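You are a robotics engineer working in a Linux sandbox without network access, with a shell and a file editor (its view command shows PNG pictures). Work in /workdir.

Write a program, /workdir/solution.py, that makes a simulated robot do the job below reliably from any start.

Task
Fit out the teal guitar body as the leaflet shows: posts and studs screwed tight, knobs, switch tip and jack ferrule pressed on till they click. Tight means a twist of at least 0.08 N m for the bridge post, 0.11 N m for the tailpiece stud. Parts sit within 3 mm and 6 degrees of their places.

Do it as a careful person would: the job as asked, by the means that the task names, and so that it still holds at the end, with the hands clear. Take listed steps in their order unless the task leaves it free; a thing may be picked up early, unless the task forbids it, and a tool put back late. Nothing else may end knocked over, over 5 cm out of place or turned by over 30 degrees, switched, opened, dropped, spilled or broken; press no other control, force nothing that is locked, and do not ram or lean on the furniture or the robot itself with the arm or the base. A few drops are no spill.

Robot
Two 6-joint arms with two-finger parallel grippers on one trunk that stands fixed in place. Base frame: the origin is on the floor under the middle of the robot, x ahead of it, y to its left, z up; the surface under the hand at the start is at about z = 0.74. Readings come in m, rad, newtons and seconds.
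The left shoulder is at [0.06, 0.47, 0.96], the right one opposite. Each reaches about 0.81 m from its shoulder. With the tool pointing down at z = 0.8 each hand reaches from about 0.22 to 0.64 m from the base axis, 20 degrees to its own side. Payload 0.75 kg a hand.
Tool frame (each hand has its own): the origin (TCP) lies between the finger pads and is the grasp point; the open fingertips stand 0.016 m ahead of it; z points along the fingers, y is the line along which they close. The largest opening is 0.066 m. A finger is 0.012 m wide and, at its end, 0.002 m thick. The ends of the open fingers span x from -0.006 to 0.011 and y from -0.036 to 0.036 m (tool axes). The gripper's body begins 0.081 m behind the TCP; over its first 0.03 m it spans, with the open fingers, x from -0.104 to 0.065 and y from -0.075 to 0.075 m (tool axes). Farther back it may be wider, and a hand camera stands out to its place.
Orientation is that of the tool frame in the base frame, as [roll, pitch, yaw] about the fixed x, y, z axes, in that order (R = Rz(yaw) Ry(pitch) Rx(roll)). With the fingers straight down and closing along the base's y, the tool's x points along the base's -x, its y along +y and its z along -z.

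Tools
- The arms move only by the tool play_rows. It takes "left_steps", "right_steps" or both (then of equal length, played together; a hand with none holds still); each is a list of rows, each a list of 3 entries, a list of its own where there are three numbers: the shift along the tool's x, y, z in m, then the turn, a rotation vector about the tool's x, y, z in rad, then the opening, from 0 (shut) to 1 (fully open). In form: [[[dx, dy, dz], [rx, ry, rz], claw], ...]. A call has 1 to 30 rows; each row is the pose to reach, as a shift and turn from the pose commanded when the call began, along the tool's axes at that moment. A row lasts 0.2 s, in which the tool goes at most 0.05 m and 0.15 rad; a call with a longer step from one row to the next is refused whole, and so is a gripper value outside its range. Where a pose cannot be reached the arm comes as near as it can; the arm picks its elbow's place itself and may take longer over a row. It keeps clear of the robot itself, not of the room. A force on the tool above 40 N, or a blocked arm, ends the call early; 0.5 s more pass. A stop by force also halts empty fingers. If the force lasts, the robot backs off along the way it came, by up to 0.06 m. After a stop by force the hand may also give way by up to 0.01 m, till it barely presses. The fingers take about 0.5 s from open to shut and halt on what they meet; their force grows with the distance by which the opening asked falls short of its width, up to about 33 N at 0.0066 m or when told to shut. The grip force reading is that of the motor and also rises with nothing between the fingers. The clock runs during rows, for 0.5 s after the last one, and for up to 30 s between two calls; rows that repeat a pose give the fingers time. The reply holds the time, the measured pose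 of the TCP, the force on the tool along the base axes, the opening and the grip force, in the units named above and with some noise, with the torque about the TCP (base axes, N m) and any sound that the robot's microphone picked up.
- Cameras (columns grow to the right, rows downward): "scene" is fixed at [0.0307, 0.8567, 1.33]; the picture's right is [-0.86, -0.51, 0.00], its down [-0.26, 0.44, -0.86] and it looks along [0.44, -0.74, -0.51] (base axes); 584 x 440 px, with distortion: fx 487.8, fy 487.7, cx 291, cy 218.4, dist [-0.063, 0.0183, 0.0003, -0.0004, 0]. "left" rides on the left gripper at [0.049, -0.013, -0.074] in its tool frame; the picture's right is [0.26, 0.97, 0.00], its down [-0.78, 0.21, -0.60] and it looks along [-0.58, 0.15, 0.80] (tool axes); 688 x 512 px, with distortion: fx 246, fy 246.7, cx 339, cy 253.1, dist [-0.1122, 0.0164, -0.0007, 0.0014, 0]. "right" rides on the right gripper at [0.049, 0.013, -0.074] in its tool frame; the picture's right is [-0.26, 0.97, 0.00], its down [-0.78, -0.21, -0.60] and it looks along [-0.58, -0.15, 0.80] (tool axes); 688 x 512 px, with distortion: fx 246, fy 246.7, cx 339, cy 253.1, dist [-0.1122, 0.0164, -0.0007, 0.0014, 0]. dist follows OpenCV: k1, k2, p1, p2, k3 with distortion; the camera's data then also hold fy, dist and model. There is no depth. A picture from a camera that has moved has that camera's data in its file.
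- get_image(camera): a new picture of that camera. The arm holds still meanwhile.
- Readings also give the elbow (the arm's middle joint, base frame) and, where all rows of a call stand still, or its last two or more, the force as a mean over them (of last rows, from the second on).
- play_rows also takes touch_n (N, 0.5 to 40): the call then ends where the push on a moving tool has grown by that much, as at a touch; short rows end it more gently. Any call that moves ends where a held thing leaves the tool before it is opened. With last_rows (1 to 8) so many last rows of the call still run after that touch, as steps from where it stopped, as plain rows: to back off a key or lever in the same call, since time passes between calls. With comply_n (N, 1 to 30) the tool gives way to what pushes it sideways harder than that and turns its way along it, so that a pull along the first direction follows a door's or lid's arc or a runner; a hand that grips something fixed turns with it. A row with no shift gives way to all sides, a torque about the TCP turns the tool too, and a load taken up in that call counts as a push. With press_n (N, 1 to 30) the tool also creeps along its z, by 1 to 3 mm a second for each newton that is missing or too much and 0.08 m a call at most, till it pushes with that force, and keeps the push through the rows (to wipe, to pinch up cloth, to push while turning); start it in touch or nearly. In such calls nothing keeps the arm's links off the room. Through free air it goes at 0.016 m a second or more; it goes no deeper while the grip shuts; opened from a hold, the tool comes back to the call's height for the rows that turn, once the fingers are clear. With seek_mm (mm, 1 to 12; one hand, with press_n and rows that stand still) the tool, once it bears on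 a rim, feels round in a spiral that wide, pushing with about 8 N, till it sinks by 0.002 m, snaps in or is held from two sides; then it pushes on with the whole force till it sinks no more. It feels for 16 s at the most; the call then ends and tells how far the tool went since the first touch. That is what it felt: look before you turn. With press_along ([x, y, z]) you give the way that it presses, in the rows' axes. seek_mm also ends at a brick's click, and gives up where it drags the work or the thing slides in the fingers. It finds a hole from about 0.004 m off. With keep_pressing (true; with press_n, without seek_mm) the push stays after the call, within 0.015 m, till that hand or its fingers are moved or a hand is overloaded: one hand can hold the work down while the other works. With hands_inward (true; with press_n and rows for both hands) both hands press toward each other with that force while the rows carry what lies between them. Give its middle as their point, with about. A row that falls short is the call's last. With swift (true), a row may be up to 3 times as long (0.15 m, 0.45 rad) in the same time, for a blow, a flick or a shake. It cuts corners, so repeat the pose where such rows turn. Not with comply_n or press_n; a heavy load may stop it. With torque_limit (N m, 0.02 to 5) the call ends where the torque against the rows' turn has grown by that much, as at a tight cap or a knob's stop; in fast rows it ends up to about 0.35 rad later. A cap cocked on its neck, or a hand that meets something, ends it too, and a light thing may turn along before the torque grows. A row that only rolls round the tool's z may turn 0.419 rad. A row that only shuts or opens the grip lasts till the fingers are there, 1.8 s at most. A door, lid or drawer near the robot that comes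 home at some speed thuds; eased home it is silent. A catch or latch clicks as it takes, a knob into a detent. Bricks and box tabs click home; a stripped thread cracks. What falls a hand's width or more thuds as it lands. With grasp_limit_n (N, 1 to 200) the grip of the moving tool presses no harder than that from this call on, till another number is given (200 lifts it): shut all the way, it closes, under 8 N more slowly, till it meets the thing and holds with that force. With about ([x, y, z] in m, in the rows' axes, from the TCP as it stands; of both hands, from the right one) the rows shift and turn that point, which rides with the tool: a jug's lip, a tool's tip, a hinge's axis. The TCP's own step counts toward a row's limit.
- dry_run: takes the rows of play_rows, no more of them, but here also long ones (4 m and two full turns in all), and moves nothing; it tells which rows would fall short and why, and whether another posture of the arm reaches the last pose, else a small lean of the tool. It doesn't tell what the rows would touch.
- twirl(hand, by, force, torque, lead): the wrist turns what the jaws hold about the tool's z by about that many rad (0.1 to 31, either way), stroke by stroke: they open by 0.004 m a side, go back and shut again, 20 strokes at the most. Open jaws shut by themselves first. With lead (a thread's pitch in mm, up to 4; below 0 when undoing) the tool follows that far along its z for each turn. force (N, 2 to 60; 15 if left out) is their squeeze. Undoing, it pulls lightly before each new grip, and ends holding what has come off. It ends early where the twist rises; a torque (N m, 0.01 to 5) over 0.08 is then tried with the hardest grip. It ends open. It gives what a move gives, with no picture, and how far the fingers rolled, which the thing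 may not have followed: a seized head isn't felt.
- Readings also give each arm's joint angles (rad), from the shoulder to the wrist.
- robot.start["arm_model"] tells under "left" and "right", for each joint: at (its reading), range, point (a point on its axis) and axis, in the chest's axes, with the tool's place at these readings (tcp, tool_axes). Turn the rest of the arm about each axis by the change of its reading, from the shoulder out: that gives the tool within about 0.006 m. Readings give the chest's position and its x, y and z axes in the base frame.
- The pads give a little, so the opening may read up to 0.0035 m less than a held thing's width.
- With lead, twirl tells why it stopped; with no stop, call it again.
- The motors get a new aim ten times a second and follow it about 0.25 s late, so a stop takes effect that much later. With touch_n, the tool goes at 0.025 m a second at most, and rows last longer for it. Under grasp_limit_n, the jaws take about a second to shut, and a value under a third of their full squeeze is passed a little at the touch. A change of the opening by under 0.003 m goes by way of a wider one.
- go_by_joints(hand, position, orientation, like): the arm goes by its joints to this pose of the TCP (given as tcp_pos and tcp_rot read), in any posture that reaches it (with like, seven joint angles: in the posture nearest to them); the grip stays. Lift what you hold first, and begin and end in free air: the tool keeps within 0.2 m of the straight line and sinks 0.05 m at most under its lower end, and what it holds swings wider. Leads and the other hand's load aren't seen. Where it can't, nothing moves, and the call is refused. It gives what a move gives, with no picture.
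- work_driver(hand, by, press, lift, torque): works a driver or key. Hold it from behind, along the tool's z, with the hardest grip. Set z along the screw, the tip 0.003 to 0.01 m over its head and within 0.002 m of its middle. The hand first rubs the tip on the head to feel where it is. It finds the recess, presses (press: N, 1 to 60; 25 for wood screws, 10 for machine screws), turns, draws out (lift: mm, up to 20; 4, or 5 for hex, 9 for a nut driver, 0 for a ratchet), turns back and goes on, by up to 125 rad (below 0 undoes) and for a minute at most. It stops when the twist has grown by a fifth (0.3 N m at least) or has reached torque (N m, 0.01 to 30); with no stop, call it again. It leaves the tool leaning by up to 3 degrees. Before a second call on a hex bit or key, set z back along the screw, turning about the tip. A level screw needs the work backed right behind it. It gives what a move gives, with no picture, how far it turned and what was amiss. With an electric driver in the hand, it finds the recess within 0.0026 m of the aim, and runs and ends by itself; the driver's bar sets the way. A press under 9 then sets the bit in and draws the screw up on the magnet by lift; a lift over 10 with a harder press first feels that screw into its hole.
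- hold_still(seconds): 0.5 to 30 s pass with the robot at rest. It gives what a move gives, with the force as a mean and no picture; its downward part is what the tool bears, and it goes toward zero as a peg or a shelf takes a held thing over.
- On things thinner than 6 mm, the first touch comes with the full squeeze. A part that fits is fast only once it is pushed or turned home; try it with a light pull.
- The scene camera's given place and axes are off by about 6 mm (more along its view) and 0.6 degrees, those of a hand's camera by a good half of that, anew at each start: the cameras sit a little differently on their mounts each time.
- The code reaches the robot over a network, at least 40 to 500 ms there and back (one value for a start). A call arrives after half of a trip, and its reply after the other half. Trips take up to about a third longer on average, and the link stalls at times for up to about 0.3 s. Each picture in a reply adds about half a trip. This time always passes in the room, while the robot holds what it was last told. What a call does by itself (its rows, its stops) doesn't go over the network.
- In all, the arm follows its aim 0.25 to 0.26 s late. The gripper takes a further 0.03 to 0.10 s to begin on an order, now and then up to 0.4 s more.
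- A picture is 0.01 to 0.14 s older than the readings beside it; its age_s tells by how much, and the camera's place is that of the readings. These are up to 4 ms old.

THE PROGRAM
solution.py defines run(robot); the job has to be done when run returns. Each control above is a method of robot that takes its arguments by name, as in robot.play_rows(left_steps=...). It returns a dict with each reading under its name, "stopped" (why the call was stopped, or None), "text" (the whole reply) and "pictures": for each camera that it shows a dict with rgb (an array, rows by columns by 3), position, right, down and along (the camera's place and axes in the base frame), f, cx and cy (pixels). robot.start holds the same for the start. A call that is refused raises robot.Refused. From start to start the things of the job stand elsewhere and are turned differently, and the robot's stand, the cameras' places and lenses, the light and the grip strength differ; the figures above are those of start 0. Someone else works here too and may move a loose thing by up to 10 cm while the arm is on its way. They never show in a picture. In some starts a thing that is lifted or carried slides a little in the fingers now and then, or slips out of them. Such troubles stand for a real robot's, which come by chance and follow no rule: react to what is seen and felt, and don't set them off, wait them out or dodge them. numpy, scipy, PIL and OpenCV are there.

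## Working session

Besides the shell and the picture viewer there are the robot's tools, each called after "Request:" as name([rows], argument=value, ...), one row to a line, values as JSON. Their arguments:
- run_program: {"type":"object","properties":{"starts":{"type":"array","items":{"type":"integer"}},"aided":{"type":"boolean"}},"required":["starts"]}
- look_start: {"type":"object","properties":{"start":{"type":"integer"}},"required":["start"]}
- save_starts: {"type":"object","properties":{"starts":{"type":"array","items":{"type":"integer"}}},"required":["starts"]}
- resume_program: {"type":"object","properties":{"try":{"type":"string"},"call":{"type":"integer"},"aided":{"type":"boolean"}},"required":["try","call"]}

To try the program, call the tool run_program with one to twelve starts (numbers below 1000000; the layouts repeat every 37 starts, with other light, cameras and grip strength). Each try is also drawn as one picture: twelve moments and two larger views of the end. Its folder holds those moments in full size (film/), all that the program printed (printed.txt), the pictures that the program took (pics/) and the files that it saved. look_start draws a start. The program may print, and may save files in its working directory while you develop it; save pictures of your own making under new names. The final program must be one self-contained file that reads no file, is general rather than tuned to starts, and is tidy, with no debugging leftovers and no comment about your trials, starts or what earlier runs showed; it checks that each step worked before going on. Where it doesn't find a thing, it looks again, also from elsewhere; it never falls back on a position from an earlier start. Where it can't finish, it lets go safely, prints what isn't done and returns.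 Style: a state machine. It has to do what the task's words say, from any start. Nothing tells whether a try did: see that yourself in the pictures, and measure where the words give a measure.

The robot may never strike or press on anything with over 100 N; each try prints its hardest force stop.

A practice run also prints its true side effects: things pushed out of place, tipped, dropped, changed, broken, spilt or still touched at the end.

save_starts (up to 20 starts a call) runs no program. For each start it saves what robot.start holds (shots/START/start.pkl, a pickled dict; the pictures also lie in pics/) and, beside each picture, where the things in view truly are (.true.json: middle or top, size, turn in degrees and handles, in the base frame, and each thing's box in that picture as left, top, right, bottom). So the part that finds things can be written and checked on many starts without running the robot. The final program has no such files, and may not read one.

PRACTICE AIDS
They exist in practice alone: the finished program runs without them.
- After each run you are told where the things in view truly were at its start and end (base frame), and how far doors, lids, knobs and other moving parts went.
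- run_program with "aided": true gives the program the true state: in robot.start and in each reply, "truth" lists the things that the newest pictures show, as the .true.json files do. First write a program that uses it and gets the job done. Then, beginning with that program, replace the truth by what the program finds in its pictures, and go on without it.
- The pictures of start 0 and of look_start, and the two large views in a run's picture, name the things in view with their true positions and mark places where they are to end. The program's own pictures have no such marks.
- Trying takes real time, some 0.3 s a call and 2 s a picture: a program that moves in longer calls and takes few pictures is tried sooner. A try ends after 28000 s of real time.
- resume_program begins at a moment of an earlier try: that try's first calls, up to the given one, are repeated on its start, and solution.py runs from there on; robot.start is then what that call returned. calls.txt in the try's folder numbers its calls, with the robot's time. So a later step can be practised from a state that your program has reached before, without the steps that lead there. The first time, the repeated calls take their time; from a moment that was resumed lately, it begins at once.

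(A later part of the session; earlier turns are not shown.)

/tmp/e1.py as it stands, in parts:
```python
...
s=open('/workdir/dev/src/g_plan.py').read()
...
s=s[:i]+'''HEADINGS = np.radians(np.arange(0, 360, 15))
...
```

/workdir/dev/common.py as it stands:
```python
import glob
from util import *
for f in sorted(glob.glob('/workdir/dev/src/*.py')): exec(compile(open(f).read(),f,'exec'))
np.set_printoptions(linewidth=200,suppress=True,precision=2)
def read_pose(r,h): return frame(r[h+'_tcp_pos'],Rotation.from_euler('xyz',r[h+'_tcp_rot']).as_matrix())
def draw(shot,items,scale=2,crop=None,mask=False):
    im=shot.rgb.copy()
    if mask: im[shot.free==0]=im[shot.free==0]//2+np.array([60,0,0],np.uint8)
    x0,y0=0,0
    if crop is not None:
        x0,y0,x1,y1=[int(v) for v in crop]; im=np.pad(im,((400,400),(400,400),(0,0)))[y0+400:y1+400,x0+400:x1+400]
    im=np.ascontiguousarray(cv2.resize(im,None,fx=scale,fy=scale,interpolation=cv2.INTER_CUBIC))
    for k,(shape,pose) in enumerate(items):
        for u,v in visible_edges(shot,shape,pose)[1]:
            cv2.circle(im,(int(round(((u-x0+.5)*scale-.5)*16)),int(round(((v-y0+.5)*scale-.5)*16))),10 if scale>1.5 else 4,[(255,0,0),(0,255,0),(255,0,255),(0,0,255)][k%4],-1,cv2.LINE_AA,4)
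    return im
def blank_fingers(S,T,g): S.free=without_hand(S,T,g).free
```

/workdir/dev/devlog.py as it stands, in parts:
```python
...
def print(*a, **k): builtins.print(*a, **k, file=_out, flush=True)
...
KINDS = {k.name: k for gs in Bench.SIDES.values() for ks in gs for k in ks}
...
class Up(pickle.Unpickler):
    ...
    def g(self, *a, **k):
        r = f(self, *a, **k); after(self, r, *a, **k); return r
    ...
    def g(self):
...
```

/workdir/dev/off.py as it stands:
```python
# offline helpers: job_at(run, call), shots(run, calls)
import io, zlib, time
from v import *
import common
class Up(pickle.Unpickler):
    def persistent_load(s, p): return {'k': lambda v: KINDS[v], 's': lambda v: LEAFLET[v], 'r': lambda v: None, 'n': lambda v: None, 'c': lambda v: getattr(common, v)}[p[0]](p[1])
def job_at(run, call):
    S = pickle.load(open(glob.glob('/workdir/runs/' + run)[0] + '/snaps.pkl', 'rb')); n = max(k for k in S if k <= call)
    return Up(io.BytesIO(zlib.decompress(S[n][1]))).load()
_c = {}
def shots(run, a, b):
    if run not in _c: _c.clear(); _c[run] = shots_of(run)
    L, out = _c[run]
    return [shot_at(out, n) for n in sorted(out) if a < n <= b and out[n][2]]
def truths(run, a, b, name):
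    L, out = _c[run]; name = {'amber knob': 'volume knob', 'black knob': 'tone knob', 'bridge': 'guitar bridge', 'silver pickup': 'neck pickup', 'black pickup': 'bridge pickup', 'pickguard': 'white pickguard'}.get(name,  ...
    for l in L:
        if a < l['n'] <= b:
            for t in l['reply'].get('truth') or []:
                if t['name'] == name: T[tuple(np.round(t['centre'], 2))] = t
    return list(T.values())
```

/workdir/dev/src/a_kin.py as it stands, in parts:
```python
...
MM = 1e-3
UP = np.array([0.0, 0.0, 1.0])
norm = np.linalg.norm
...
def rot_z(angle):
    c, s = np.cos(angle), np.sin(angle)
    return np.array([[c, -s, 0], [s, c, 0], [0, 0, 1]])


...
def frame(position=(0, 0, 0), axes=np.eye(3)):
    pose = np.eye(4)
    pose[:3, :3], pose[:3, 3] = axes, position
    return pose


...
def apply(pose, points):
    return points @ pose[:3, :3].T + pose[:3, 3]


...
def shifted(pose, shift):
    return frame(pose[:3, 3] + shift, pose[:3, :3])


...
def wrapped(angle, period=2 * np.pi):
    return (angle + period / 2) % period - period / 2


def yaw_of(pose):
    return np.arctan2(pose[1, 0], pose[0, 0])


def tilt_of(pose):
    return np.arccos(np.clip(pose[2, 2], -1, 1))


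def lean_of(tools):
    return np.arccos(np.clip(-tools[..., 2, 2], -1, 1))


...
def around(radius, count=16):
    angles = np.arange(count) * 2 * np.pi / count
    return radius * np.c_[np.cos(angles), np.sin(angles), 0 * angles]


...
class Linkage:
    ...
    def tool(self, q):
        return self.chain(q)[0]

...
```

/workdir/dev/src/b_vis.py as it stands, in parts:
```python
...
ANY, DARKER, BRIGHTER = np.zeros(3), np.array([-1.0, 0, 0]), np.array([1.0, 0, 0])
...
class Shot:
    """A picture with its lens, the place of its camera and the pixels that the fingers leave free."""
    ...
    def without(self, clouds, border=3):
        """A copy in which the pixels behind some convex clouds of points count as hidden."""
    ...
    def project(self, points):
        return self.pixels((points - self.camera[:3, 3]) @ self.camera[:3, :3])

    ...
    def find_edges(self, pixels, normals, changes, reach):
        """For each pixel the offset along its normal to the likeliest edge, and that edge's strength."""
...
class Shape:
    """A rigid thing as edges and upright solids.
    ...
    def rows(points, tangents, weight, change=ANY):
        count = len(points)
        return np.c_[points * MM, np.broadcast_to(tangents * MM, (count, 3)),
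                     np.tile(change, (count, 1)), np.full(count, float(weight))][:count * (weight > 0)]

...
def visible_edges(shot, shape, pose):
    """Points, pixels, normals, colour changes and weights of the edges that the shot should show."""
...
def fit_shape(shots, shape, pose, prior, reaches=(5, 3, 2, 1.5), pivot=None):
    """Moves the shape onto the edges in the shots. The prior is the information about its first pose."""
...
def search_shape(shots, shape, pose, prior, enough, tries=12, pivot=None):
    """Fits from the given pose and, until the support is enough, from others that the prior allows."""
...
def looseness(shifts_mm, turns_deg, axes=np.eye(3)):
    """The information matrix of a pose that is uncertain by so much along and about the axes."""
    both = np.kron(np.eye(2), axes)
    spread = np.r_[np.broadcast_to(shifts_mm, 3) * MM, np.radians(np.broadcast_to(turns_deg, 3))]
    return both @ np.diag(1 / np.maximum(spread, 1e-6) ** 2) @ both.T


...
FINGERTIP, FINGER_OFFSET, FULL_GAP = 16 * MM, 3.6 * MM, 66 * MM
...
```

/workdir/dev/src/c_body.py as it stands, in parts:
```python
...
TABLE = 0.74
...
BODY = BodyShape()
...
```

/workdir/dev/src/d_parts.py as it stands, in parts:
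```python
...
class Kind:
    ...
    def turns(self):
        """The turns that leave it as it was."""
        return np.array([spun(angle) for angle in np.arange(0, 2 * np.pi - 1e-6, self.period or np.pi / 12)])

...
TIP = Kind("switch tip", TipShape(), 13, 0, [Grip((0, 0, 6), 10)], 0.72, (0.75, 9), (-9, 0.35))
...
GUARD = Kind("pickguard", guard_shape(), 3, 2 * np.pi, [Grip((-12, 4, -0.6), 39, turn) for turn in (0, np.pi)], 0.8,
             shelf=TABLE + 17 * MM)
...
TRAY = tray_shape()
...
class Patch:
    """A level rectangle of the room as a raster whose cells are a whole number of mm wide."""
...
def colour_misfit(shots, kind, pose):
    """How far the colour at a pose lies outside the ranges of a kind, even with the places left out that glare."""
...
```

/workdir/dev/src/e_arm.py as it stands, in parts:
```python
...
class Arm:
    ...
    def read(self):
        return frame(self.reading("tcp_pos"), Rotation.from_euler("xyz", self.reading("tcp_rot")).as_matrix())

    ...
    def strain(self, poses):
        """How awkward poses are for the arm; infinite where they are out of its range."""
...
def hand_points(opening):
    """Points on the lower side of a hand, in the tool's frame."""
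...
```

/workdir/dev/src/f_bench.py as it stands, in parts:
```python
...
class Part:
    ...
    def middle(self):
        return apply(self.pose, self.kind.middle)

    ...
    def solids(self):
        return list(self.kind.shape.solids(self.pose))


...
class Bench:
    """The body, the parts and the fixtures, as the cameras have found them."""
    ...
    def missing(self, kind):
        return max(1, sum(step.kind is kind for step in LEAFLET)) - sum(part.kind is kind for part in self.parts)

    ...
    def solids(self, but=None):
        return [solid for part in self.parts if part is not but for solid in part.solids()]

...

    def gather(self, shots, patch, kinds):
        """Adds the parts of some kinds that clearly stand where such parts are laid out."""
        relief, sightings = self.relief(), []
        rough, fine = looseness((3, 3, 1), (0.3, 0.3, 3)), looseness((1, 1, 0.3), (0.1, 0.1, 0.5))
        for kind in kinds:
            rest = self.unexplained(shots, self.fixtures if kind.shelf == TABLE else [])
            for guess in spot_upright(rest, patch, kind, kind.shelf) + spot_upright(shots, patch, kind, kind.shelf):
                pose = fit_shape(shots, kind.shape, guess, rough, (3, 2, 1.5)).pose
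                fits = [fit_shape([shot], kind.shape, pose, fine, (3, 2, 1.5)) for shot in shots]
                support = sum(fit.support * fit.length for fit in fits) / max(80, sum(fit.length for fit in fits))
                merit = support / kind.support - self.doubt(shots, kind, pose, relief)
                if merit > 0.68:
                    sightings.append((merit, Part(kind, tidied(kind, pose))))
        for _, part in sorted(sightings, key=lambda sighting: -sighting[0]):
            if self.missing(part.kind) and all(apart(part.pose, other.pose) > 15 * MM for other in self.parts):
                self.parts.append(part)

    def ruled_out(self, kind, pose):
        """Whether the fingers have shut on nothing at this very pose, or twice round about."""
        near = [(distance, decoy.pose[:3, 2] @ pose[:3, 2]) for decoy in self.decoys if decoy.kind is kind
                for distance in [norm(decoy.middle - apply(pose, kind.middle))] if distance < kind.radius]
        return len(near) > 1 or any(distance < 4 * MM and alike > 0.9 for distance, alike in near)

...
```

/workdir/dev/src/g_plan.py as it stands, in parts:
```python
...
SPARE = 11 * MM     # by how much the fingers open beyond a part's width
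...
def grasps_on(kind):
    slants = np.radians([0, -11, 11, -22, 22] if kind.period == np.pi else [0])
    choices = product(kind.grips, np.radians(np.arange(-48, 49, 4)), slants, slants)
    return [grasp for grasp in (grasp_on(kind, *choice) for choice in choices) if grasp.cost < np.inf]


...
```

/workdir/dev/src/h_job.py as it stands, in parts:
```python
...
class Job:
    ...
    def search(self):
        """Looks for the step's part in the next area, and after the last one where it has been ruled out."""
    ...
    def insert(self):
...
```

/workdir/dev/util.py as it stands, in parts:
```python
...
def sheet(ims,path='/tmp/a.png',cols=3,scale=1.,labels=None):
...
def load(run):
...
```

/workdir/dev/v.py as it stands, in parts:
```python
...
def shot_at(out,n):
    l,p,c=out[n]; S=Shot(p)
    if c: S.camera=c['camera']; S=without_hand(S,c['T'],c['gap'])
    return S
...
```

```bash
cd /workdir/dev; grep -h "^FERRULE" old/src_*/*.py | cut -c1-110 | uniq -c; ls old; cat > t25.py <<'E'
# farthest radius at which each kind can be taken, by yaw against the radial line
from off import *
j=job_at('030_start32',48); arm=j.bench.arms[1]
for name,kind in KINDS.items():
    if not kind.grips: continue
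    G=grasps_on(kind); tools=np.array([g.tool for g in G]); row=[]
    low=np.array([apply(g.tool,hand_points(min(FULL_GAP,g.width+SPARE)))[:,2].min() for g in G])
    for yaw in range(0,91 if kind.period else 1,10):
        best=0
        for r in np.arange(.55,.8,.005):
            T=frame(arm.linkage.shoulder*(1,1,0)+(r,0,kind.shelf),rot_z(np.radians(yaw)))@kind.turns[:,None]@tools
            c=arm.strain(T)+np.where((lean_of(T)<.95)&(low+kind.shelf>TABLE-.002),0,np.inf)
            if c.min()<12: best=r
        row.append(int(best*1000+.5))
    print('%-15s'%name,row)
E
python3 t25.py; cat > t26.py <<'E'
# height and radial bias of the close fits of upright parts on their shelves
from off import *
import collections
D=collections.defaultdict(list)
for d in sorted(glob.glob('/workdir/runs/02[5-8]*/log.pkl')):
    L=pickle.load(open(d,'rb'))
    for l in L:
        if l['tag']=='APPROACH':
            for n in l['notes']:
                if n.get('kind') and n['support']>.55 and tilt_of(n['pose'])<.05 and abs(n['pose'][2,3]-KINDS[n['kind']].shelf)<.006:
                    T=[x for x in l['notes'] if 'T' in x][0]['T']
                    D[n['kind'],bool(lean_of(T)>.3)].append(((n['pose'][2,3]-KINDS[n['kind']].shelf)/MM,(n['guess'][2,3]-KINDS[n['kind']].shelf)/MM))
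for k in sorted(D): v=np.array(D[k]); print(k,len(v),v.mean(0),v.std(0),v[:,0].max().round(1))
E
python3 t26.py
```

```text
      1 FERRULE = Kind("jack ferrule", ferrule_shape(), 20.2, 0, [Grip((0, 0, 14), 20)], 0.75, yellow=SILVERY,
      1 FERRULE = Kind("jack ferrule", ferrule_shape(), 20.2, 0, [Grip((0, 0, 16), 20)], 0.75, yellow=SILVERY,
      1 FERRULE = Kind("jack ferrule", ferrule_shape(), 20, 0, [Grip((0, 0, 16), 20)], 0.75, yellow=SILVERY,
      2 FERRULE = Kind("jack ferrule", ferrule_shape(), 20, 0, [Grip((0, 0, 16), 20)], 0.75, yellow=SILVERY, waist=15.
      5 FERRULE = Kind("jack ferrule", ferrule_shape(), 20, 0, [Grip((0, 0, 16), 20)], 0.75, yellow=SILVERY,
final_029.py
src_013
src_016
src_018
src_020
src_021
src_022
src_023
src_025
src_027
src_028
pickguard       [745, 745, 735, 720, 700, 675, 650, 625, 605, 595]
switch washer   [735]
amber knob      [730]
black knob      [730]
jack ferrule    [735]
switch tip      [730]
pickup ring     [730, 735, 745, 750, 750, 745, 755, 760, 760, 760]
bridge          [670, 675, 695, 720, 735, 750, 750, 755, 755, 755]
tailpiece       [650, 660, 670, 695, 720, 735, 745, 750, 750, 750]
black pickup    [690, 700, 720, 735, 740, 750, 755, 760, 760, 760]
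silver pickup   [690, 700, 720, 735, 740, 750, 755, 760, 760, 760]
bridge post     [735]
tailpiece stud  [740]
('amber knob', False) 52 [0.99 0.74] [0.38 0.66] 1.9
('amber knob', True) 2 [2.29 0.55] [1.08 0.08] 3.4
('black knob', False) 48 [0.74 0.66] [0.42 0.97] 2.1
('black knob', True) 6 [0.83 0.52] [0.8  0.42] 2.1
('black pickup', False) 13 [1.53 0.53] [0.94 0.46] 2.8
('black pickup', True) 16 [1.46 0.48] [1.16 0.74] 2.4
('bridge', False) 24 [-0.66 -0.24] [0.5  0.88] 0.2
('bridge', True) 4 [-0.86 -0.01] [0.46 0.81] -0.3
('bridge post', False) 47 [-0.18  0.24] [0.74 0.59] 1.6
('bridge post', True) 28 [0.25 0.03] [1.35 0.41] 2.8
('jack ferrule', False) 25 [-0.34  0.48] [0.6  0.85] 0.6
('jack ferrule', True) 1 [ 1.96 -0.  ] [0. 0.] 2.0
('pickguard', False) 25 [0.15 0.36] [0.3  0.66] 1.0
('pickguard', True) 3 [0.55 0.65] [0.33 0.71] 0.8
('pickup ring', False) 45 [0.79 0.49] [0.49 0.55] 2.3
('pickup ring', True) 17 [0.88 0.59] [0.42 0.59] 1.9
('silver pickup', False) 23 [-1.59 -0.65] [1.34 1.05] 2.3
('silver pickup', True) 3 [-0.91  0.52] [2.08 1.16] 1.8
('switch tip', False) 20 [0.79 0.23] [0.48 0.58] 1.9
('switch tip', True) 5 [1.05 0.23] [0.77 0.23] 2.2
('switch washer', False) 21 [1.04 1.11] [0.29 0.71] 1.7
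('switch washer', True) 6 [1.37 1.16] [0.37 0.63] 2.1
('tailpiece', False) 27 [0.76 1.04] [0.48 0.75] 1.9
('tailpiece', True) 10 [1.23 1.58] [0.78 0.71] 2.4
('tailpiece stud', False) 52 [0.33 0.7 ] [0.68 0.59] 1.6
('tailpiece stud', True) 16 [0.42 0.47] [0.9  0.33] 1.4
```

```bash
cd /workdir/dev; cat > /tmp/q.py <<'E'
import sys; sys.path.insert(0,'/workdir/dev')
from off import *
import re
for f in sorted(glob.glob('/workdir/runs/02[3-8]*/out.txt')):
    t=open(f).read(); run=f.split('/')[-2]
    for m in re.finditer(r'plan \w+ cost \S+ gcost \S+ lean \d+ seats 0.*\n APPROACH #(\d+)',t):
        try: j=job_at(run,int(m.group(1)))
        except Exception as e: print(run,e); continue
        kind=re.findall(r'STEP \d+ (.*) #',t[:m.start()])[-1]
        if not KINDS[kind].period: continue
        rest=t[m.end():]; tk=re.search(r' TAKE #(\d+)',rest); j=job_at(run,int(tk.group(1))); g=j.grasp
        y=g.tool[:3,1]
        print(run,m.group(1),kind,'tilt %d'%np.degrees(tilt_of(j.part.pose)),'skew %.0f roll %.0f'%(np.degrees(wrapped(np.arctan2(y[1],y[0]),np.pi/2)),np.degrees(np.arcsin(y[2]))),m.group(0).split('\n')[0][:50],re.search(r'gap \S+ \S+\n',rest).group(0).strip(),re.search(r'inspect.*',rest).group(0))
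E
python3 /tmp/q.py
```

```text
023_start14 787 pickup ring tilt 0 skew -0 roll 0 plan right cost 7.3 gcost 2.0 lean 12 seats 0 [-0. gap 8.2 27.0 inspect True [-1.8 -0.  -0.   0.  -0.2  0. ]
023_start17 579 pickup ring tilt 0 skew 0 roll 0 plan right cost 8.3 gcost 2.0 lean 16 seats 0 [ 0. gap 8.3 28.2 inspect True [-0.6 -0.4 -0.4  0.4 -0.1  0.6]
023_start19 777 pickup ring tilt 0 skew -0 roll 0 plan right cost 10.8 gcost 2.0 lean 28 seats 0 [ 1 gap 8.1 32.8 inspect True [ 0.3 -0.  -0.2 -0.1  0.1 -0.1]
023_start23 630 pickup ring tilt 0 skew 0 roll 0 plan right cost 11.5 gcost 2.0 lean 28 seats 0 [   gap 8.3 29.0 inspect True [-0.1  0.   0.2  0.1 -0.2 -0.1]
025_start48 837 pickup ring tilt 0 skew -0 roll 0 plan left cost 6.6 gcost 2.0 lean 0 seats 0 [ -0.  gap 8.2 33.3 inspect True [-0.  -0.   0.1 -0.2  0.  -0.1]
025_start54 513 pickup ring tilt 0 skew -0 roll 0 plan right cost 10.4 gcost 2.0 lean 24 seats 0 [   gap 8.3 27.2 inspect True [ 0.2 -0.4 -0.8  0.7 -0.   0.7]
025_start56 839 pickup ring tilt 0 skew 0 roll 0 plan right cost 11.3 gcost 2.0 lean 32 seats 0 [ 1 gap 8.2 33.1 inspect True [-0.6 -0.1  0.4 -0.4 -0.1 -0.4]
027_start125 631 bridge tilt 0 skew 11 roll -11 plan right cost 10.8 gcost 3.6 lean 23 seats 0 [ 0 gap 13.2 32.8 inspect False [0. 0. 0. 0. 0. 0.]
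027_start125 788 pickup ring tilt 0 skew -0 roll 0 plan right cost 7.3 gcost 2.0 lean 12 seats 0 [-0. gap 8.0 32.6 inspect True [-0.1  0.   0.5  0.4 -0.3 -0.1]Traceback (most recent call last):
  File "/tmp/q.py", line 13, in <module>
    print(run,m.group(1),kind,'tilt %d'%np.degrees(tilt_of(j.part.pose)),'skew %.0f roll %.0f'%(np.degrees(wrapped(np.arctan2(y[1],y[0]),np.pi/2)),np.degrees(np.arcsin(y[2]))),m.group(0).split('\n')[0][:50],re.search(r'gap \S+ \S+\n',rest).group(0).strip(),re.search(r'inspect.*',rest).group(0))
                                                                                                                                                                                                                                                                 ^^^^^^^^^^^^^^^^^^^^^^^^^^^^^^^^^^
AttributeError: 'NoneType' object has no attribute 'group'
```

```bash
cd /workdir/dev; python3 s.py 027_start125 | grep '^5 '; awk '/PLAN #631/,/INSERT/' ../runs/027_start125/out.txt | head -40 | cut -c1-150; python3 v.py 027_start125 633,640,648 2 3 120
```

```text
5 #629 R23f? D R8(f28) S#649 SC:e27/0.74t0=t0 R8> I V66,67,
```

View /tmp/a.png

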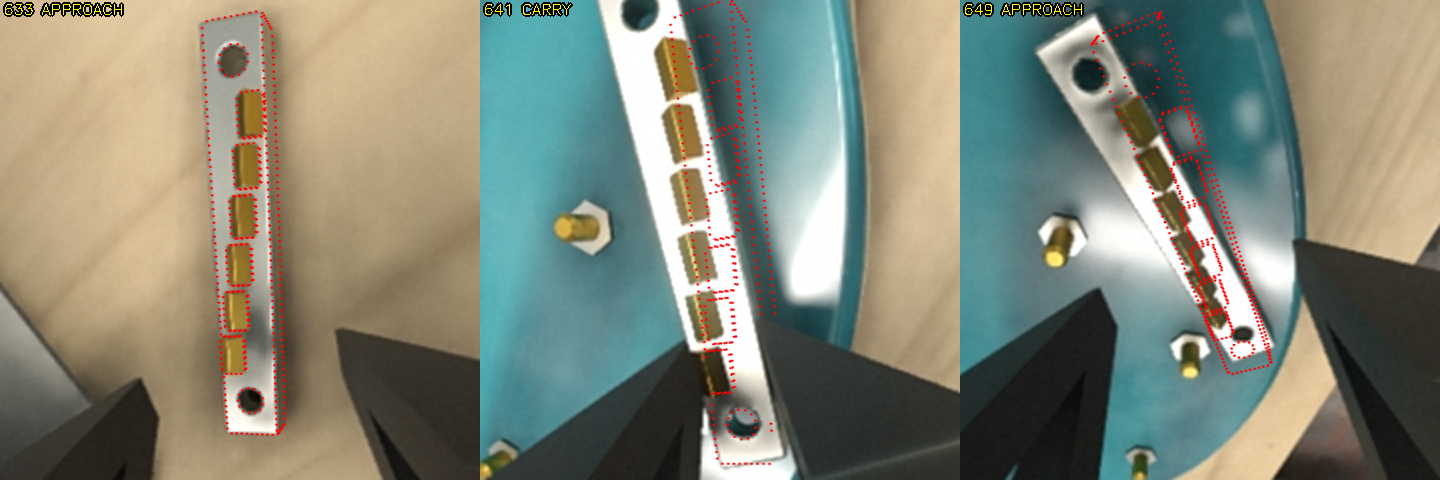

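```bash
cd /workdir/dev; cat > t27.py <<'E'
# survey merits: chosen parts, true or not
from off import *
import off,common,inspect
src=open('src/'+[f for f in sorted(__import__('os').listdir('src')) if 'def gather' in open('src/'+f).read()][0]).read()
import textwrap
body=textwrap.dedent(src[src.index('    def gather'):src.index('    def ruled_out')]).replace('    for _, part in sorted(sightings','    SEEN.extend(sightings)\n    for _, part in sorted(sightings')
common.SEEN=[]; exec(body,common.__dict__); Bench.gather=common.gather
for run in sys.argv[1:]:
    shots(run,0,1); L,out=off._c[run]; ns=[n for n in sorted(out) if out[n][2] and out[n][0]['tag']=='SURVEY']; n=max(ns)
    b=job_at(run,n+1).bench; b.parts=[]; b.fixtures=[]; o=run; common.SEEN.clear()
    for arm in b.arms:
        k=[n for n in ns if out[n][0]['args']['camera']==arm.name]; S=[shot_at(out,n) for n in k]; S=S[2:]+S[:2]
        B=out[k[-1]][2]['body']; b.calibration.state[:4]=np.r_[B[:3,3],yaw_of(B)]
        S=[s.without([apply(b.body,BODY.rim*MM)],1) for s in S]
        patch=Patch((0.22,min(0,0.66*arm.side)),(0.82,max(0.05,0.72*arm.side)))
        for kinds in b.SIDES[arm.name]:
            b.gather(S,patch,kinds)
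            if GUARD in kinds and not b.missing(GUARD): b.fixtures+=TRAY.solids(b.parts[-1].pose)
            o+=''.join(' -'+kk.name for kk in kinds if b.missing(kk))
    for p in b.parts:
        m=[m for m,q in common.SEEN if q is p][0]; T=truths(run,0,n,p.kind.name)
        ok=not T or any(norm(p.middle[:2]-t['centre'][:2])<.015 and t['tilt']<15 for t in T)
        if m<.95 or not ok: o+=' | %s %.2f%s'%(p.kind.name.split()[-1],m,'' if ok else ' WRONG')
    print(o,flush=True)
E
(python3 t27.py 030_start24 030_start61 030_start27 030_start32 030_start25 030_start29 030_start31 > /tmp/o1 2>&1 &  python3 t27.py 028_start74 028_start89 028_start94 028_start95 028_start96 028_start97 028_start112 > /tmp/o2 2>&1; wait); cat /tmp/o1 /tmp/o2; python3 s.py 028 | grep -E "==|S#|\{" | cut -c1-260
```

```text
030_start24 -jack ferrule -tailpiece stud | tip 0.86 WRONG
030_start61 -jack ferrule -tailpiece stud | tip 1.05 WRONG
030_start27 -tailpiece stud
030_start32 -switch tip
030_start25 -bridge post | tip 0.93
030_start29 | post 0.74
030_start31 -bridge post -tailpiece stud | knob 0.93 | tip 0.85
028_start74 | ring 0.95 | tailpiece 0.91
028_start89 | tip 0.92 | stud 0.92
028_start94 -switch tip | knob 0.95 | bridge 0.92
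028_start95 -bridge post | knob 1.18 WRONG | tip 0.95 WRONG
028_start96 -bridge post -tailpiece stud | tip 0.82
028_start97 -bridge post | stud 0.69
028_start112 | tip 0.92
== 028_start112
3 #233 R0f D L4> I(stir5)>>> I(stir5) V76,75, S#286 SC:e11/0.47t10=t0 L0 I V80,80,
8 #560 R24> {SLIP#567} S#568 SC:e31/0.79t0=t0 R16>> I V85,85,
12 #680 L0f D R12> {SLIP#708} S#709 SC:e19/0.88t1=t0 R12> I V91,91,
== 028_start120
8 #476 R16> {SLIP#484} S#485 SC:e31/0.79t0=t0 R8> I V87,87,
== 028_start122
8 #546 R0t D L0(f02) S#566 SC:e31/0.79t0=t0 L0f D L0> I V84,84,
== 028_start128
0 #46 R36> I {F40#64}(stir4)> I V75,78,
12 #591 L0f D R12> {SLIP#620} S#621 SC:e19/0.85t1=t0 R12> I V89,89,
== 028_start74
== 028_start89
== 028_start94
6 #448 R0(f12) S#452 SC:e19/0.63t0=t0 R0f D L0> I(stir4) V65,66,
13 #635 S#635 S#652 SC:e5/0.57t1 L28> I*p V75,83,
== 028_start95
1 #83 S#83(cal1.9) SC:e7/0.55t61=t60 R28>> I V70,74,
2 #262 R0(f03) S#266 SC:e18/0.64t1=t0 R0f D L0> I V83,84,
== 028_start96
1 #67 S#67 SC:e8/0.56t89=t90 R48(c14.8)~f4 D L0> I V83,82,
3 #285 R0(f28) S#289 SC:e11/0.68t87=t90 R48(c15.0)f3 {#332 right hand out of reach, approached as far as the arm can: row 17 (row 17: the arm would meet}f7 D S#343 SC:e12/0.79t1=t0 L0> I V78,81,
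4 #392 S#392 SC:e13/0.78t88=t90 R48> I V84,84,
== 028_start97
1 #81 S#81 SC:e8/0.56t89=t90 R48(c17.4)(cal2.3)f3 D L0(f29) S#134 SC:e9/0.58t60=t59 R40> I V75,78,
4 #347 R0(f33) S#351(cal1.9) SC:e11/0.70t87=t90 R48f3 D L0> I V61,63,
6 #545 R12 S#549 SC:e19/0.64t0=t0 R12f D L0> I V79,79,
```

```bash
cd /workdir/dev; python3 s.py 02 2>/dev/null | grep -E "^==|^13 .*S#|^11 .*S#" | grep -B1 -E "^1[13] " | cut -c1-250; grep -l "gap 0.0 " ../runs/02[3-8]*/out.txt | while read f; do awk -v f=$f '/^STEP/{s=$0} / plan /{p=$0} /^    gap [0-2]\./{ if (st ~ /TAKE/) print substr(f,9,13), s, substr(p,1,60)} /^ [A-Z]/{st=$0}' $f; done
```

```text
== 020_start2
11 #828 L4> {SLIP#835} S#836 SC:e7/0.54t73 S#866 SC:e7/0.55t73 S#896 S#913 SC:no S#943 S#960 SC:no S#990 S#1007 S#1024 S#1041 SC:no S#1071 S#1090 S#1107 S#1124 S#1141 S#1158 S#1175 | No jack ferrule was found. W | calls 1176 pics 192 sim 2166 wall 24
--
== 020_start8
13 #1004 S#1004 SC:e7/0.73t0 S#1036 S#1053 SC:e7/0.76t0 S#1083 S#1100 S#1117 SC:e6/0.62t79 S#1147 SC:e7/0.72t0 S#1177 S#1194 S#1211 SC:no SC:no SC:no S#1267 S#1286 S#1303 SC:no SC:no S#1346 SC:no S#1376 S#1393 S#1410 | No switch tip was found. W | ca
--
== 021_start9
13 #601 L0~f D R4> I*p V61,76,57,75,57,73, R12> {#665 heard: pop} Ip V22,46,93,(cal2.8)29,54,31,52, R8(c16.5)~f {F40#702} S#703(cal14.1) SC:e11/0.87t87 R88(c24.0)t43 D S#749 SC:e9/0.77t88 R48~> I*p V63,66,
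--
== 022_start12
11 #635 S#635 SC:e14/0.85t0 L0>> I*p V88,88,
== 022_start13
11 #765 S#765 S#782 S#799 S#816 S#833 S#850 SC:e12/0.72t1 L12> I*(stir5)p V89,89,
13 #948 S#948 SC:e7/0.70t1 L0f D R8> I*p V72,75,
--
== 023_start16
13 #816 L0(f40) S#820 SC:e10/0.82t91 L48(c12.7) {F40#864} S#867 SC:e9/0.77t91 L56(c24.5)~t11 D S#917 SC:e5/0.59t0 L0ff D R0> I*p V58,62,
--
== 023_start20
13 #656 S#656 S#673 SC:e4/0.55t1 L28> I*p V84,86,
--
== 025_start53
13 #720 L0(f36) S#724 SC:e9/0.75t92 L48(c12.7)t3(cal3.8)f D R4(cal1.7)> I*p V53,57,
--
== 025_start56
13 #967 L0(f26) S#971 SC:e5/0.58t0 L0ff D R4> I*(stir4)p V82,84,
--
== 027_start76
13 #730 L28(f44) S#732 SC:no S#762 SC:e5/0.54t162 L136(c51.0)(f38)t91 D S#813 SC:e6/0.60t91 L88(c33.5)t85t24t85 D S#866 SC:e6/0.65t68 L36>>> I(stir6)p* V83,86,
--
== 027_start80
13 #725 S#725 SC:e4/0.54t0 L0ff D R8>>> I*p V72,76,
--
== 027_start86
11 #623 S#623 SC:e14/0.83t0 L0> I*p V82,83,
== 027_start87
11 #1108 S#1108 S#1125 S#1142 S#1159 S#1176 S#1193 SC:e11/0.70t1 L12> Ip V94,94, PUSH* V84,84,
13 #1299 L0(f00) S#1303 SC:e6/0.67t0 L4f D R12> I*p V65,78, PUSH V60,65,
--
== 028_start94
13 #635 S#635 S#652 SC:e5/0.57t1 L28> I*p V75,83,
023_start17/o STEP 12 switch washer #672 t1268    plan right cost 0.7 gcost 0.0 lean 12 seats 1 [ 1.8  3.1 
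023_start18/o STEP 0 bridge post #46 t74    plan right cost 63.3 gcost 8.0 lean 88 seats 0 [3.4 3.2 3
023_start18/o STEP 0 bridge post #46 t74    plan right cost 85.2 gcost 8.0 lean 96 seats 0 [2.5 4.  4
023_start18/o STEP 0 bridge post #46 t74    plan right cost 67.8 gcost 0.0 lean 48 seats 1 [ 1.6 -1.6
023_start18/o STEP 0 bridge post #46 t74    plan right cost 69.9 gcost 0.0 lean 40 seats 1 [ 1.4 -1.4
023_start18/o STEP 0 bridge post #46 t74    plan right cost 74.6 gcost 0.0 lean 44 seats 1 [ 1.5 -1.5
023_start18/o STEP 0 bridge post #46 t74    plan right cost 77.0 gcost 5.0 lean 48 seats 0 [-1.5 -4.1
023_start18/o STEP 0 bridge post #46 t74    plan right cost 80.7 gcost 0.0 lean 40 seats 1 [ 1.4 -1.4
023_start18/o STEP 0 bridge post #46 t74    plan right cost 81.7 gcost 0.0 lean 44 seats 1 [ 1.5 -1.5
023_start18/o STEP 0 bridge post #46 t74    plan right cost 87.2 gcost 0.0 lean 48 seats 1 [ 1.6 -1.6
023_start18/o STEP 0 bridge post #46 t74    plan right cost 76.8 gcost 11.0 lean 90 seats 0 [ 2.3  1.
027_start74/o STEP 2 tailpiece #193 t397    plan right cost 96.1 gcost 8.0 lean 90 seats 0 [-1.5 20. 
027_start74/o STEP 2 tailpiece #193 t397    plan right cost 95.4 gcost 7.0 lean 90 seats 0 [ 1.5 -0.1
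027_start74/o STEP 2 tailpiece #193 t397    plan right cost 88.8 gcost 7.0 lean 90 seats 0 [-1.5  0.1
027_start74/o STEP 2 tailpiece #193 t397    plan right cost 85.9 gcost 8.0 lean 90 seats 0 [-1.5 20. 
027_start74/o STEP 2 tailpiece #193 t397    plan right cost 96.9 gcost 7.0 lean 90 seats 0 [ 1.5 -0.1
027_start74/o STEP 2 tailpiece #193 t397    plan right cost 96.7 gcost 8.0 lean 90 seats 0 [ 1.5 19.9
027_start74/o STEP 2 tailpiece #193 t397    plan right cost 97.2 gcost 8.0 lean 90 seats 0 [  1.5 -20
027_start74/o STEP 2 tailpiece #193 t397    plan right cost 91.8 gcost 8.0 lean 90 seats 0 [  1.5 -20
027_start74/o STEP 2 tailpiece #193 t397    plan right cost 87.8 gcost 8.0 lean 90 seats 0 [ 2.5 -0.2
027_start74/o STEP 2 tailpiece #193 t397    plan right cost 99.8 gcost 8.0 lean 90 seats 0 [  1.5 -20
027_start74/o STEP 2 tailpiece #193 t397    plan right cost 100.3 gcost 7.0 lean 90 seats 0 [ 1.5 -0.
027_start74/o STEP 2 tailpiece #193 t397    plan right cost 94.9 gcost 9.0 lean 90 seats 0 [ -2.5 -19
027_start74/o STEP 2 tailpiece #193 t397    plan right cost 44.9 gcost 9.0 lean 90 seats 0 [ -2.5 -20
027_start74/o STEP 2 tailpiece #193 t397    plan right cost 40.8 gcost 9.0 lean 90 seats 0 [ 2.2 21.2
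027_start74/o STEP 2 tailpiece #193 t397    plan right cost 41.0 gcost 9.0 lean 90 seats 0 [ 2.5 19.8
027_start74/o STEP 2 tailpiece #193 t397    plan right cost 37.4 gcost 7.0 lean 90 seats 0 [ 1.5 -0.1
```

```bash
cd /workdir/dev; cat > /tmp/q.py <<'E'
import sys; sys.path.insert(0,'/workdir/dev')
from off import *
import off
ims=[];lab=[]
for run,c,ns in (('030_start24',(.390,.42),(14,17,57,70,78)),('030_start61',(.39,.42),(14,17,53,57,74)),('030_start32',(.398,.291),(5,8,11,14,17))):
    shots(run,0,1); L,out=off._c[run]
    for n in ns:
        n=min([k for k in out if out[k][2]],key=lambda k:abs(k-n)); S=shot_at(out,n); P=frame((*c,.7405)); f=search_shape([S],TIP.shape,P,looseness((3,3,.5),.1),.9)
        u,v=S.project(apply(P,TIP.middle))
        if 0<u<688 and 0<v<512:
            ims.append(draw(S,[(TIP.shape,f.pose)],5,(u-28,v-28,u+28,v+28))); lab.append('%d %.2f L%d c%.2f'%(n,f.support,f.length,colour_misfit([S],TIP,f.pose)))
sheet(ims,cols=5,labels=lab)
E
python3 /tmp/q.py
```

```text
(no output)
```

View /tmp/a.png

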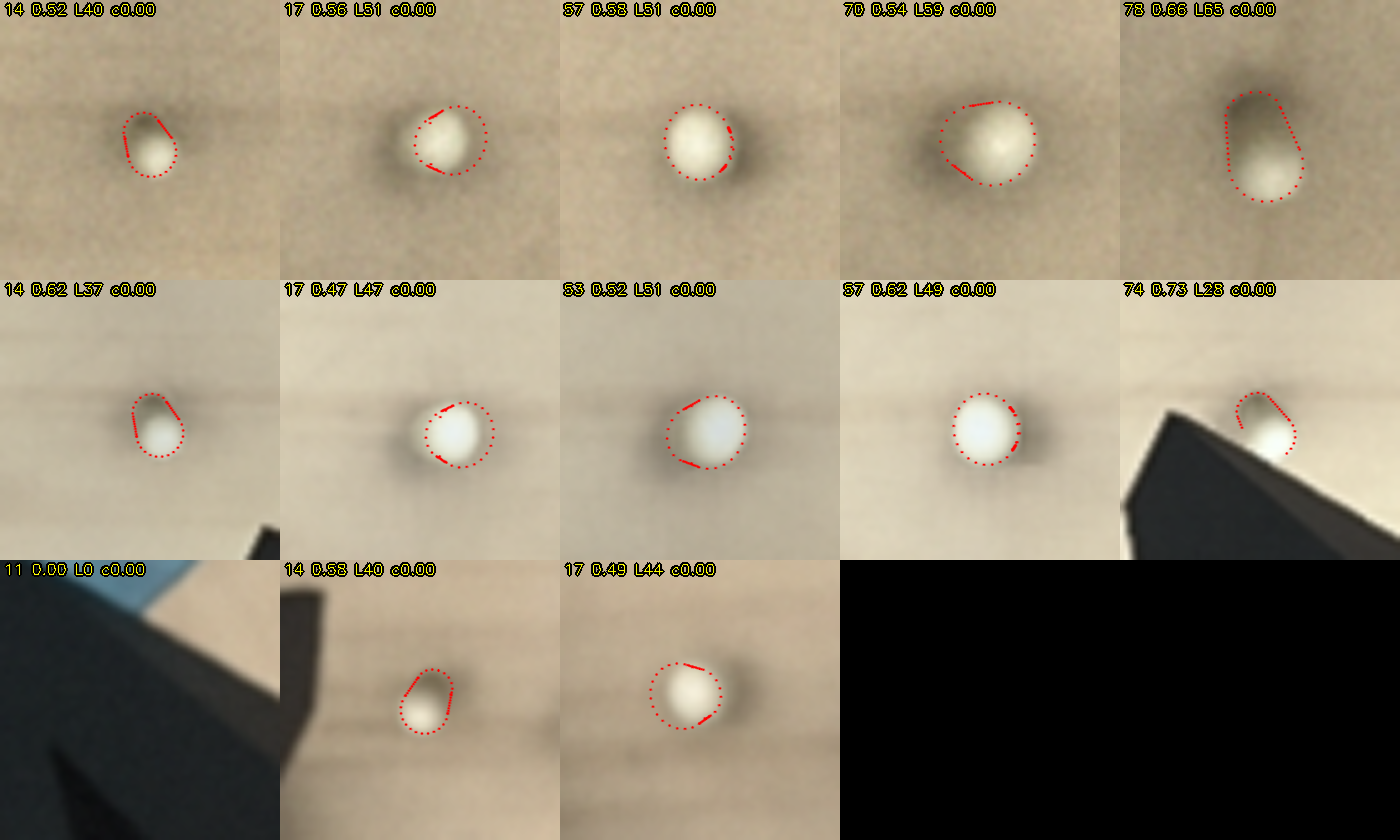

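```bash
cd /workdir/dev; cat > t28.py <<'E'
# cache of shots that show the tip: (run, tag, shots, pose)
from off import *
import off
C=[]
def small(S):
    return dict(rgb=cv2.imencode('.png',S.rgb)[1],focal=S.focal,centre=S.centre,lens=S.lens,free=cv2.imencode('.png',S.free)[1],camera=S.camera)
for d in sorted(glob.glob('/workdir/runs/02[3578]*/log.pkl')+glob.glob('/workdir/runs/030*/log.pkl')):
    run=d.split('/')[-2]
    try: shots(run,0,1)
    except Exception as e: print(run,e); continue
    L,out=off._c[run]
    if not out: continue
    ns=[n for n in sorted(out) if out[n][2] and out[n][0]['tag']=='SURVEY' and out[n][0]['args']['camera']=='left']
    if not ns: continue
    T=truths(run,0,46,'switch tip')
    if T and T[0]['tilt']<10: C.append((run,'SURVEY',[small(shot_at(out,n)) for n in ns],frame((*T[0]['centre'][:2],.7405))))
    for n in sorted(out):
        l=out[n][0]; N=[x for x in l['notes'] if x.get('kind')=='switch tip' and x['support']>.42]
        if N and out[n][2]:
            k=[m for m in sorted(out) if m<=n][-{'SEARCH':4,'SCRUTINISE':3}.get(l['tag'],1):]
            C.append((run,l['tag'],[small(shot_at(out,m)) for m in k],N[-1]['pose']))
pickle.dump(C,open('/tmp/tips.pkl','wb')); print(Counter(c[1] for c in C))
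E
time python3 t28.py; cat > t29.py <<'E'
from off import *
import collections
C=pickle.load(open('/tmp/tips.pkl','rb'))
def big(d):
    S=Shot(dict(rgb=cv2.imdecode(d['rgb'],-1),f=d['focal'][0],fy=d['focal'][1],cx=d['centre'][0],cy=d['centre'][1],dist=d['lens'])); S.free=cv2.imdecode(d['free'],-1); S.camera=d['camera']; return S
class T2(TipShape):
    def __init__(s,r,ch,z=13): super().__init__(); s.r=r; s.ch=ch; s.c=z*UP
    def outlines(s,eye):
        sight=(eye/MM-s.c)/norm(eye/MM-s.c); n=around(1,24)[:,:2]@np.linalg.svd(sight[None])[2][1:]; n=s.r*n[n[:,2]>-.2]
        return Shape.outlines(s,eye)+[s.rows(s.c+n,np.cross(sight,n)*np.pi/12,1,s.ch)]
V={'cur':TIP.shape,'5.0':T2(5,ANY),'4.7':T2(4.7,ANY,13.5),'5.0s':T2(5,BRIGHTER),'4.7s':T2(4.7,BRIGHTER,13.5),'4.4s':T2(4.4,BRIGHTER,14)}
if __name__=='__main__':
  R=collections.defaultdict(list)
  for run,tag,SS,P in C:
    S=[big(d) for d in SS]; row=[]
    for k,sh in V.items():
        if tag=='SURVEY':
            p=search_shape(S,sh,P,looseness((3,3,1),.3),.8,6).pose
            F=[fit_shape([s],sh,p,looseness((1,1,.3),.1),(3,2,1.5)) for s in S]; row.append(sum(f.support*f.length for f in F)/max(80,sum(f.length for f in F)))
        else: row.append(fit_shape(S,sh,P,looseness(2,3),(3,2,1.5,1.5),apply(P,TIP.middle)).support)
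    R[tag,tilt_of(P)>.5,P[2,3]>.77].append(row)
  print(list(V))
  for k in sorted(R): r=np.array(R[k]); print(k[0],int(k[1]),int(k[2]),len(r),'mean',r.mean(0),'p10',np.percentile(r,10,axis=0),'min',r.min(0))
E
time python3 t29.py
```

```text
Counter({'CARRY': 88, 'APPROACH': 68, 'VERIFY': 46, 'SURVEY': 17, 'SEARCH': 13, 'SCRUTINISE': 12})
['cur', '5.0', '4.7', '5.0s', '4.7s', '4.4s']
APPROACH 0 0 35 mean [0.74 0.7  0.67 0.67 0.65 0.62] p10 [0.61 0.59 0.57 0.54 0.54 0.5 ] min [0.43 0.44 0.45 0.31 0.33 0.34]
APPROACH 0 1 28 mean [0.9  0.89 0.88 0.88 0.88 0.83] p10 [0.86 0.85 0.84 0.84 0.84 0.78] min [0.84 0.84 0.83 0.68 0.69 0.64]
APPROACH 1 0 5 mean [0.7  0.75 0.73 0.72 0.71 0.7 ] p10 [0.64 0.67 0.65 0.62 0.62 0.62] min [0.64 0.66 0.64 0.59 0.6  0.59]
CARRY 0 0 1 mean [0.87 0.88 0.89 0.64 0.68 0.67] p10 [0.87 0.88 0.89 0.64 0.68 0.67] min [0.87 0.88 0.89 0.64 0.68 0.67]
CARRY 0 1 83 mean [0.89 0.9  0.9  0.72 0.71 0.7 ] p10 [0.78 0.81 0.79 0.45 0.45 0.41] min [0.58 0.54 0.55 0.34 0.23 0.22]
CARRY 1 0 4 mean [0.69 0.66 0.64 0.65 0.64 0.69] p10 [0.67 0.6  0.61 0.57 0.57 0.69] min [0.65 0.59 0.61 0.54 0.54 0.68]
SCRUTINISE 0 0 6 mean [0.59 0.6  0.59 0.6  0.58 0.55] p10 [0.55 0.58 0.56 0.58 0.56 0.52] min [0.55 0.58 0.54 0.58 0.54 0.51]
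SCRUTINISE 1 0 6 mean [0.69 0.73 0.73 0.73 0.72 0.71] p10 [0.57 0.62 0.61 0.6  0.6  0.59] min [0.53 0.59 0.59 0.56 0.57 0.58]
SEARCH 0 0 4 mean [0.66 0.7  0.74 0.69 0.73 0.74] p10 [0.62 0.65 0.69 0.65 0.69 0.69] min [0.62 0.64 0.68 0.63 0.68 0.67]
SEARCH 1 0 9 mean [0.64 0.71 0.71 0.68 0.69 0.69] p10 [0.59 0.63 0.65 0.58 0.61 0.61] min [0.56 0.6  0.64 0.58 0.59 0.6 ]
SURVEY 0 0 17 mean [0.49 0.49 0.52 0.48 0.5  0.51] p10 [0.26 0.25 0.26 0.19 0.2  0.21] min [0.22 0.24 0.24 0.16 0.17 0.16]
VERIFY 0 1 46 mean [0.75 0.75 0.74 0.64 0.66 0.65] p10 [0.6  0.58 0.56 0.45 0.48 0.49] min [0.49 0.49 0.45 0.35 0.39 0.43]
real	1m39.408s
user	1m31.192s
sys	0m4.013s

real	0m48.316s
user	0m47.898s
sys	0m0.572s
```

```bash
cd /workdir/dev; cat > /tmp/q.py <<'E'
import sys; sys.path.insert(0,'/workdir/dev')
from t29 import *
R=[]
for run,tag,SS,P in C:
    if tag not in('APPROACH','SURVEY','SCRUTINISE') or P[2,3]>.77 or tilt_of(P)>.5: continue
    S=[big(d) for d in SS]
    best=max((fit_shape(S,TIP.shape,shifted(P,(dx*MM,dy*MM,0)),looseness((2,2,1),.3),(3,2,1.5)) for dx in (-3,0,3) for dy in (-4,-2,0,2,4)),key=lambda f:f.support)
    s=max(S,key=lambda s:visible_edges(s,TIP.shape,best.pose)[4].sum())
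    _,px,n,ch,w=visible_edges(s,TIP.shape,best.pose); o,st=s.find_edges(px,n,ch,3)
    R.append((best.support,run,tag,s,best.pose,np.median(st),np.median(abs(o))))
R.sort(key=lambda r:r[0]); ims=[];lab=[]
for sup,run,tag,s,P,st,o in R[:15]:
    u,v=s.project(apply(P,TIP.middle)); ims.append(draw(s,[(TIP.shape,P)],5,(u-28,v-28,u+28,v+28))); lab.append('%s %s %.2f s%.1f o%.1f'%(run.replace('_start',':'),tag[:3],sup,st,o))
sheet(ims,cols=5,labels=lab)
E
python3 /tmp/q.py
```

```text
(no output)
```

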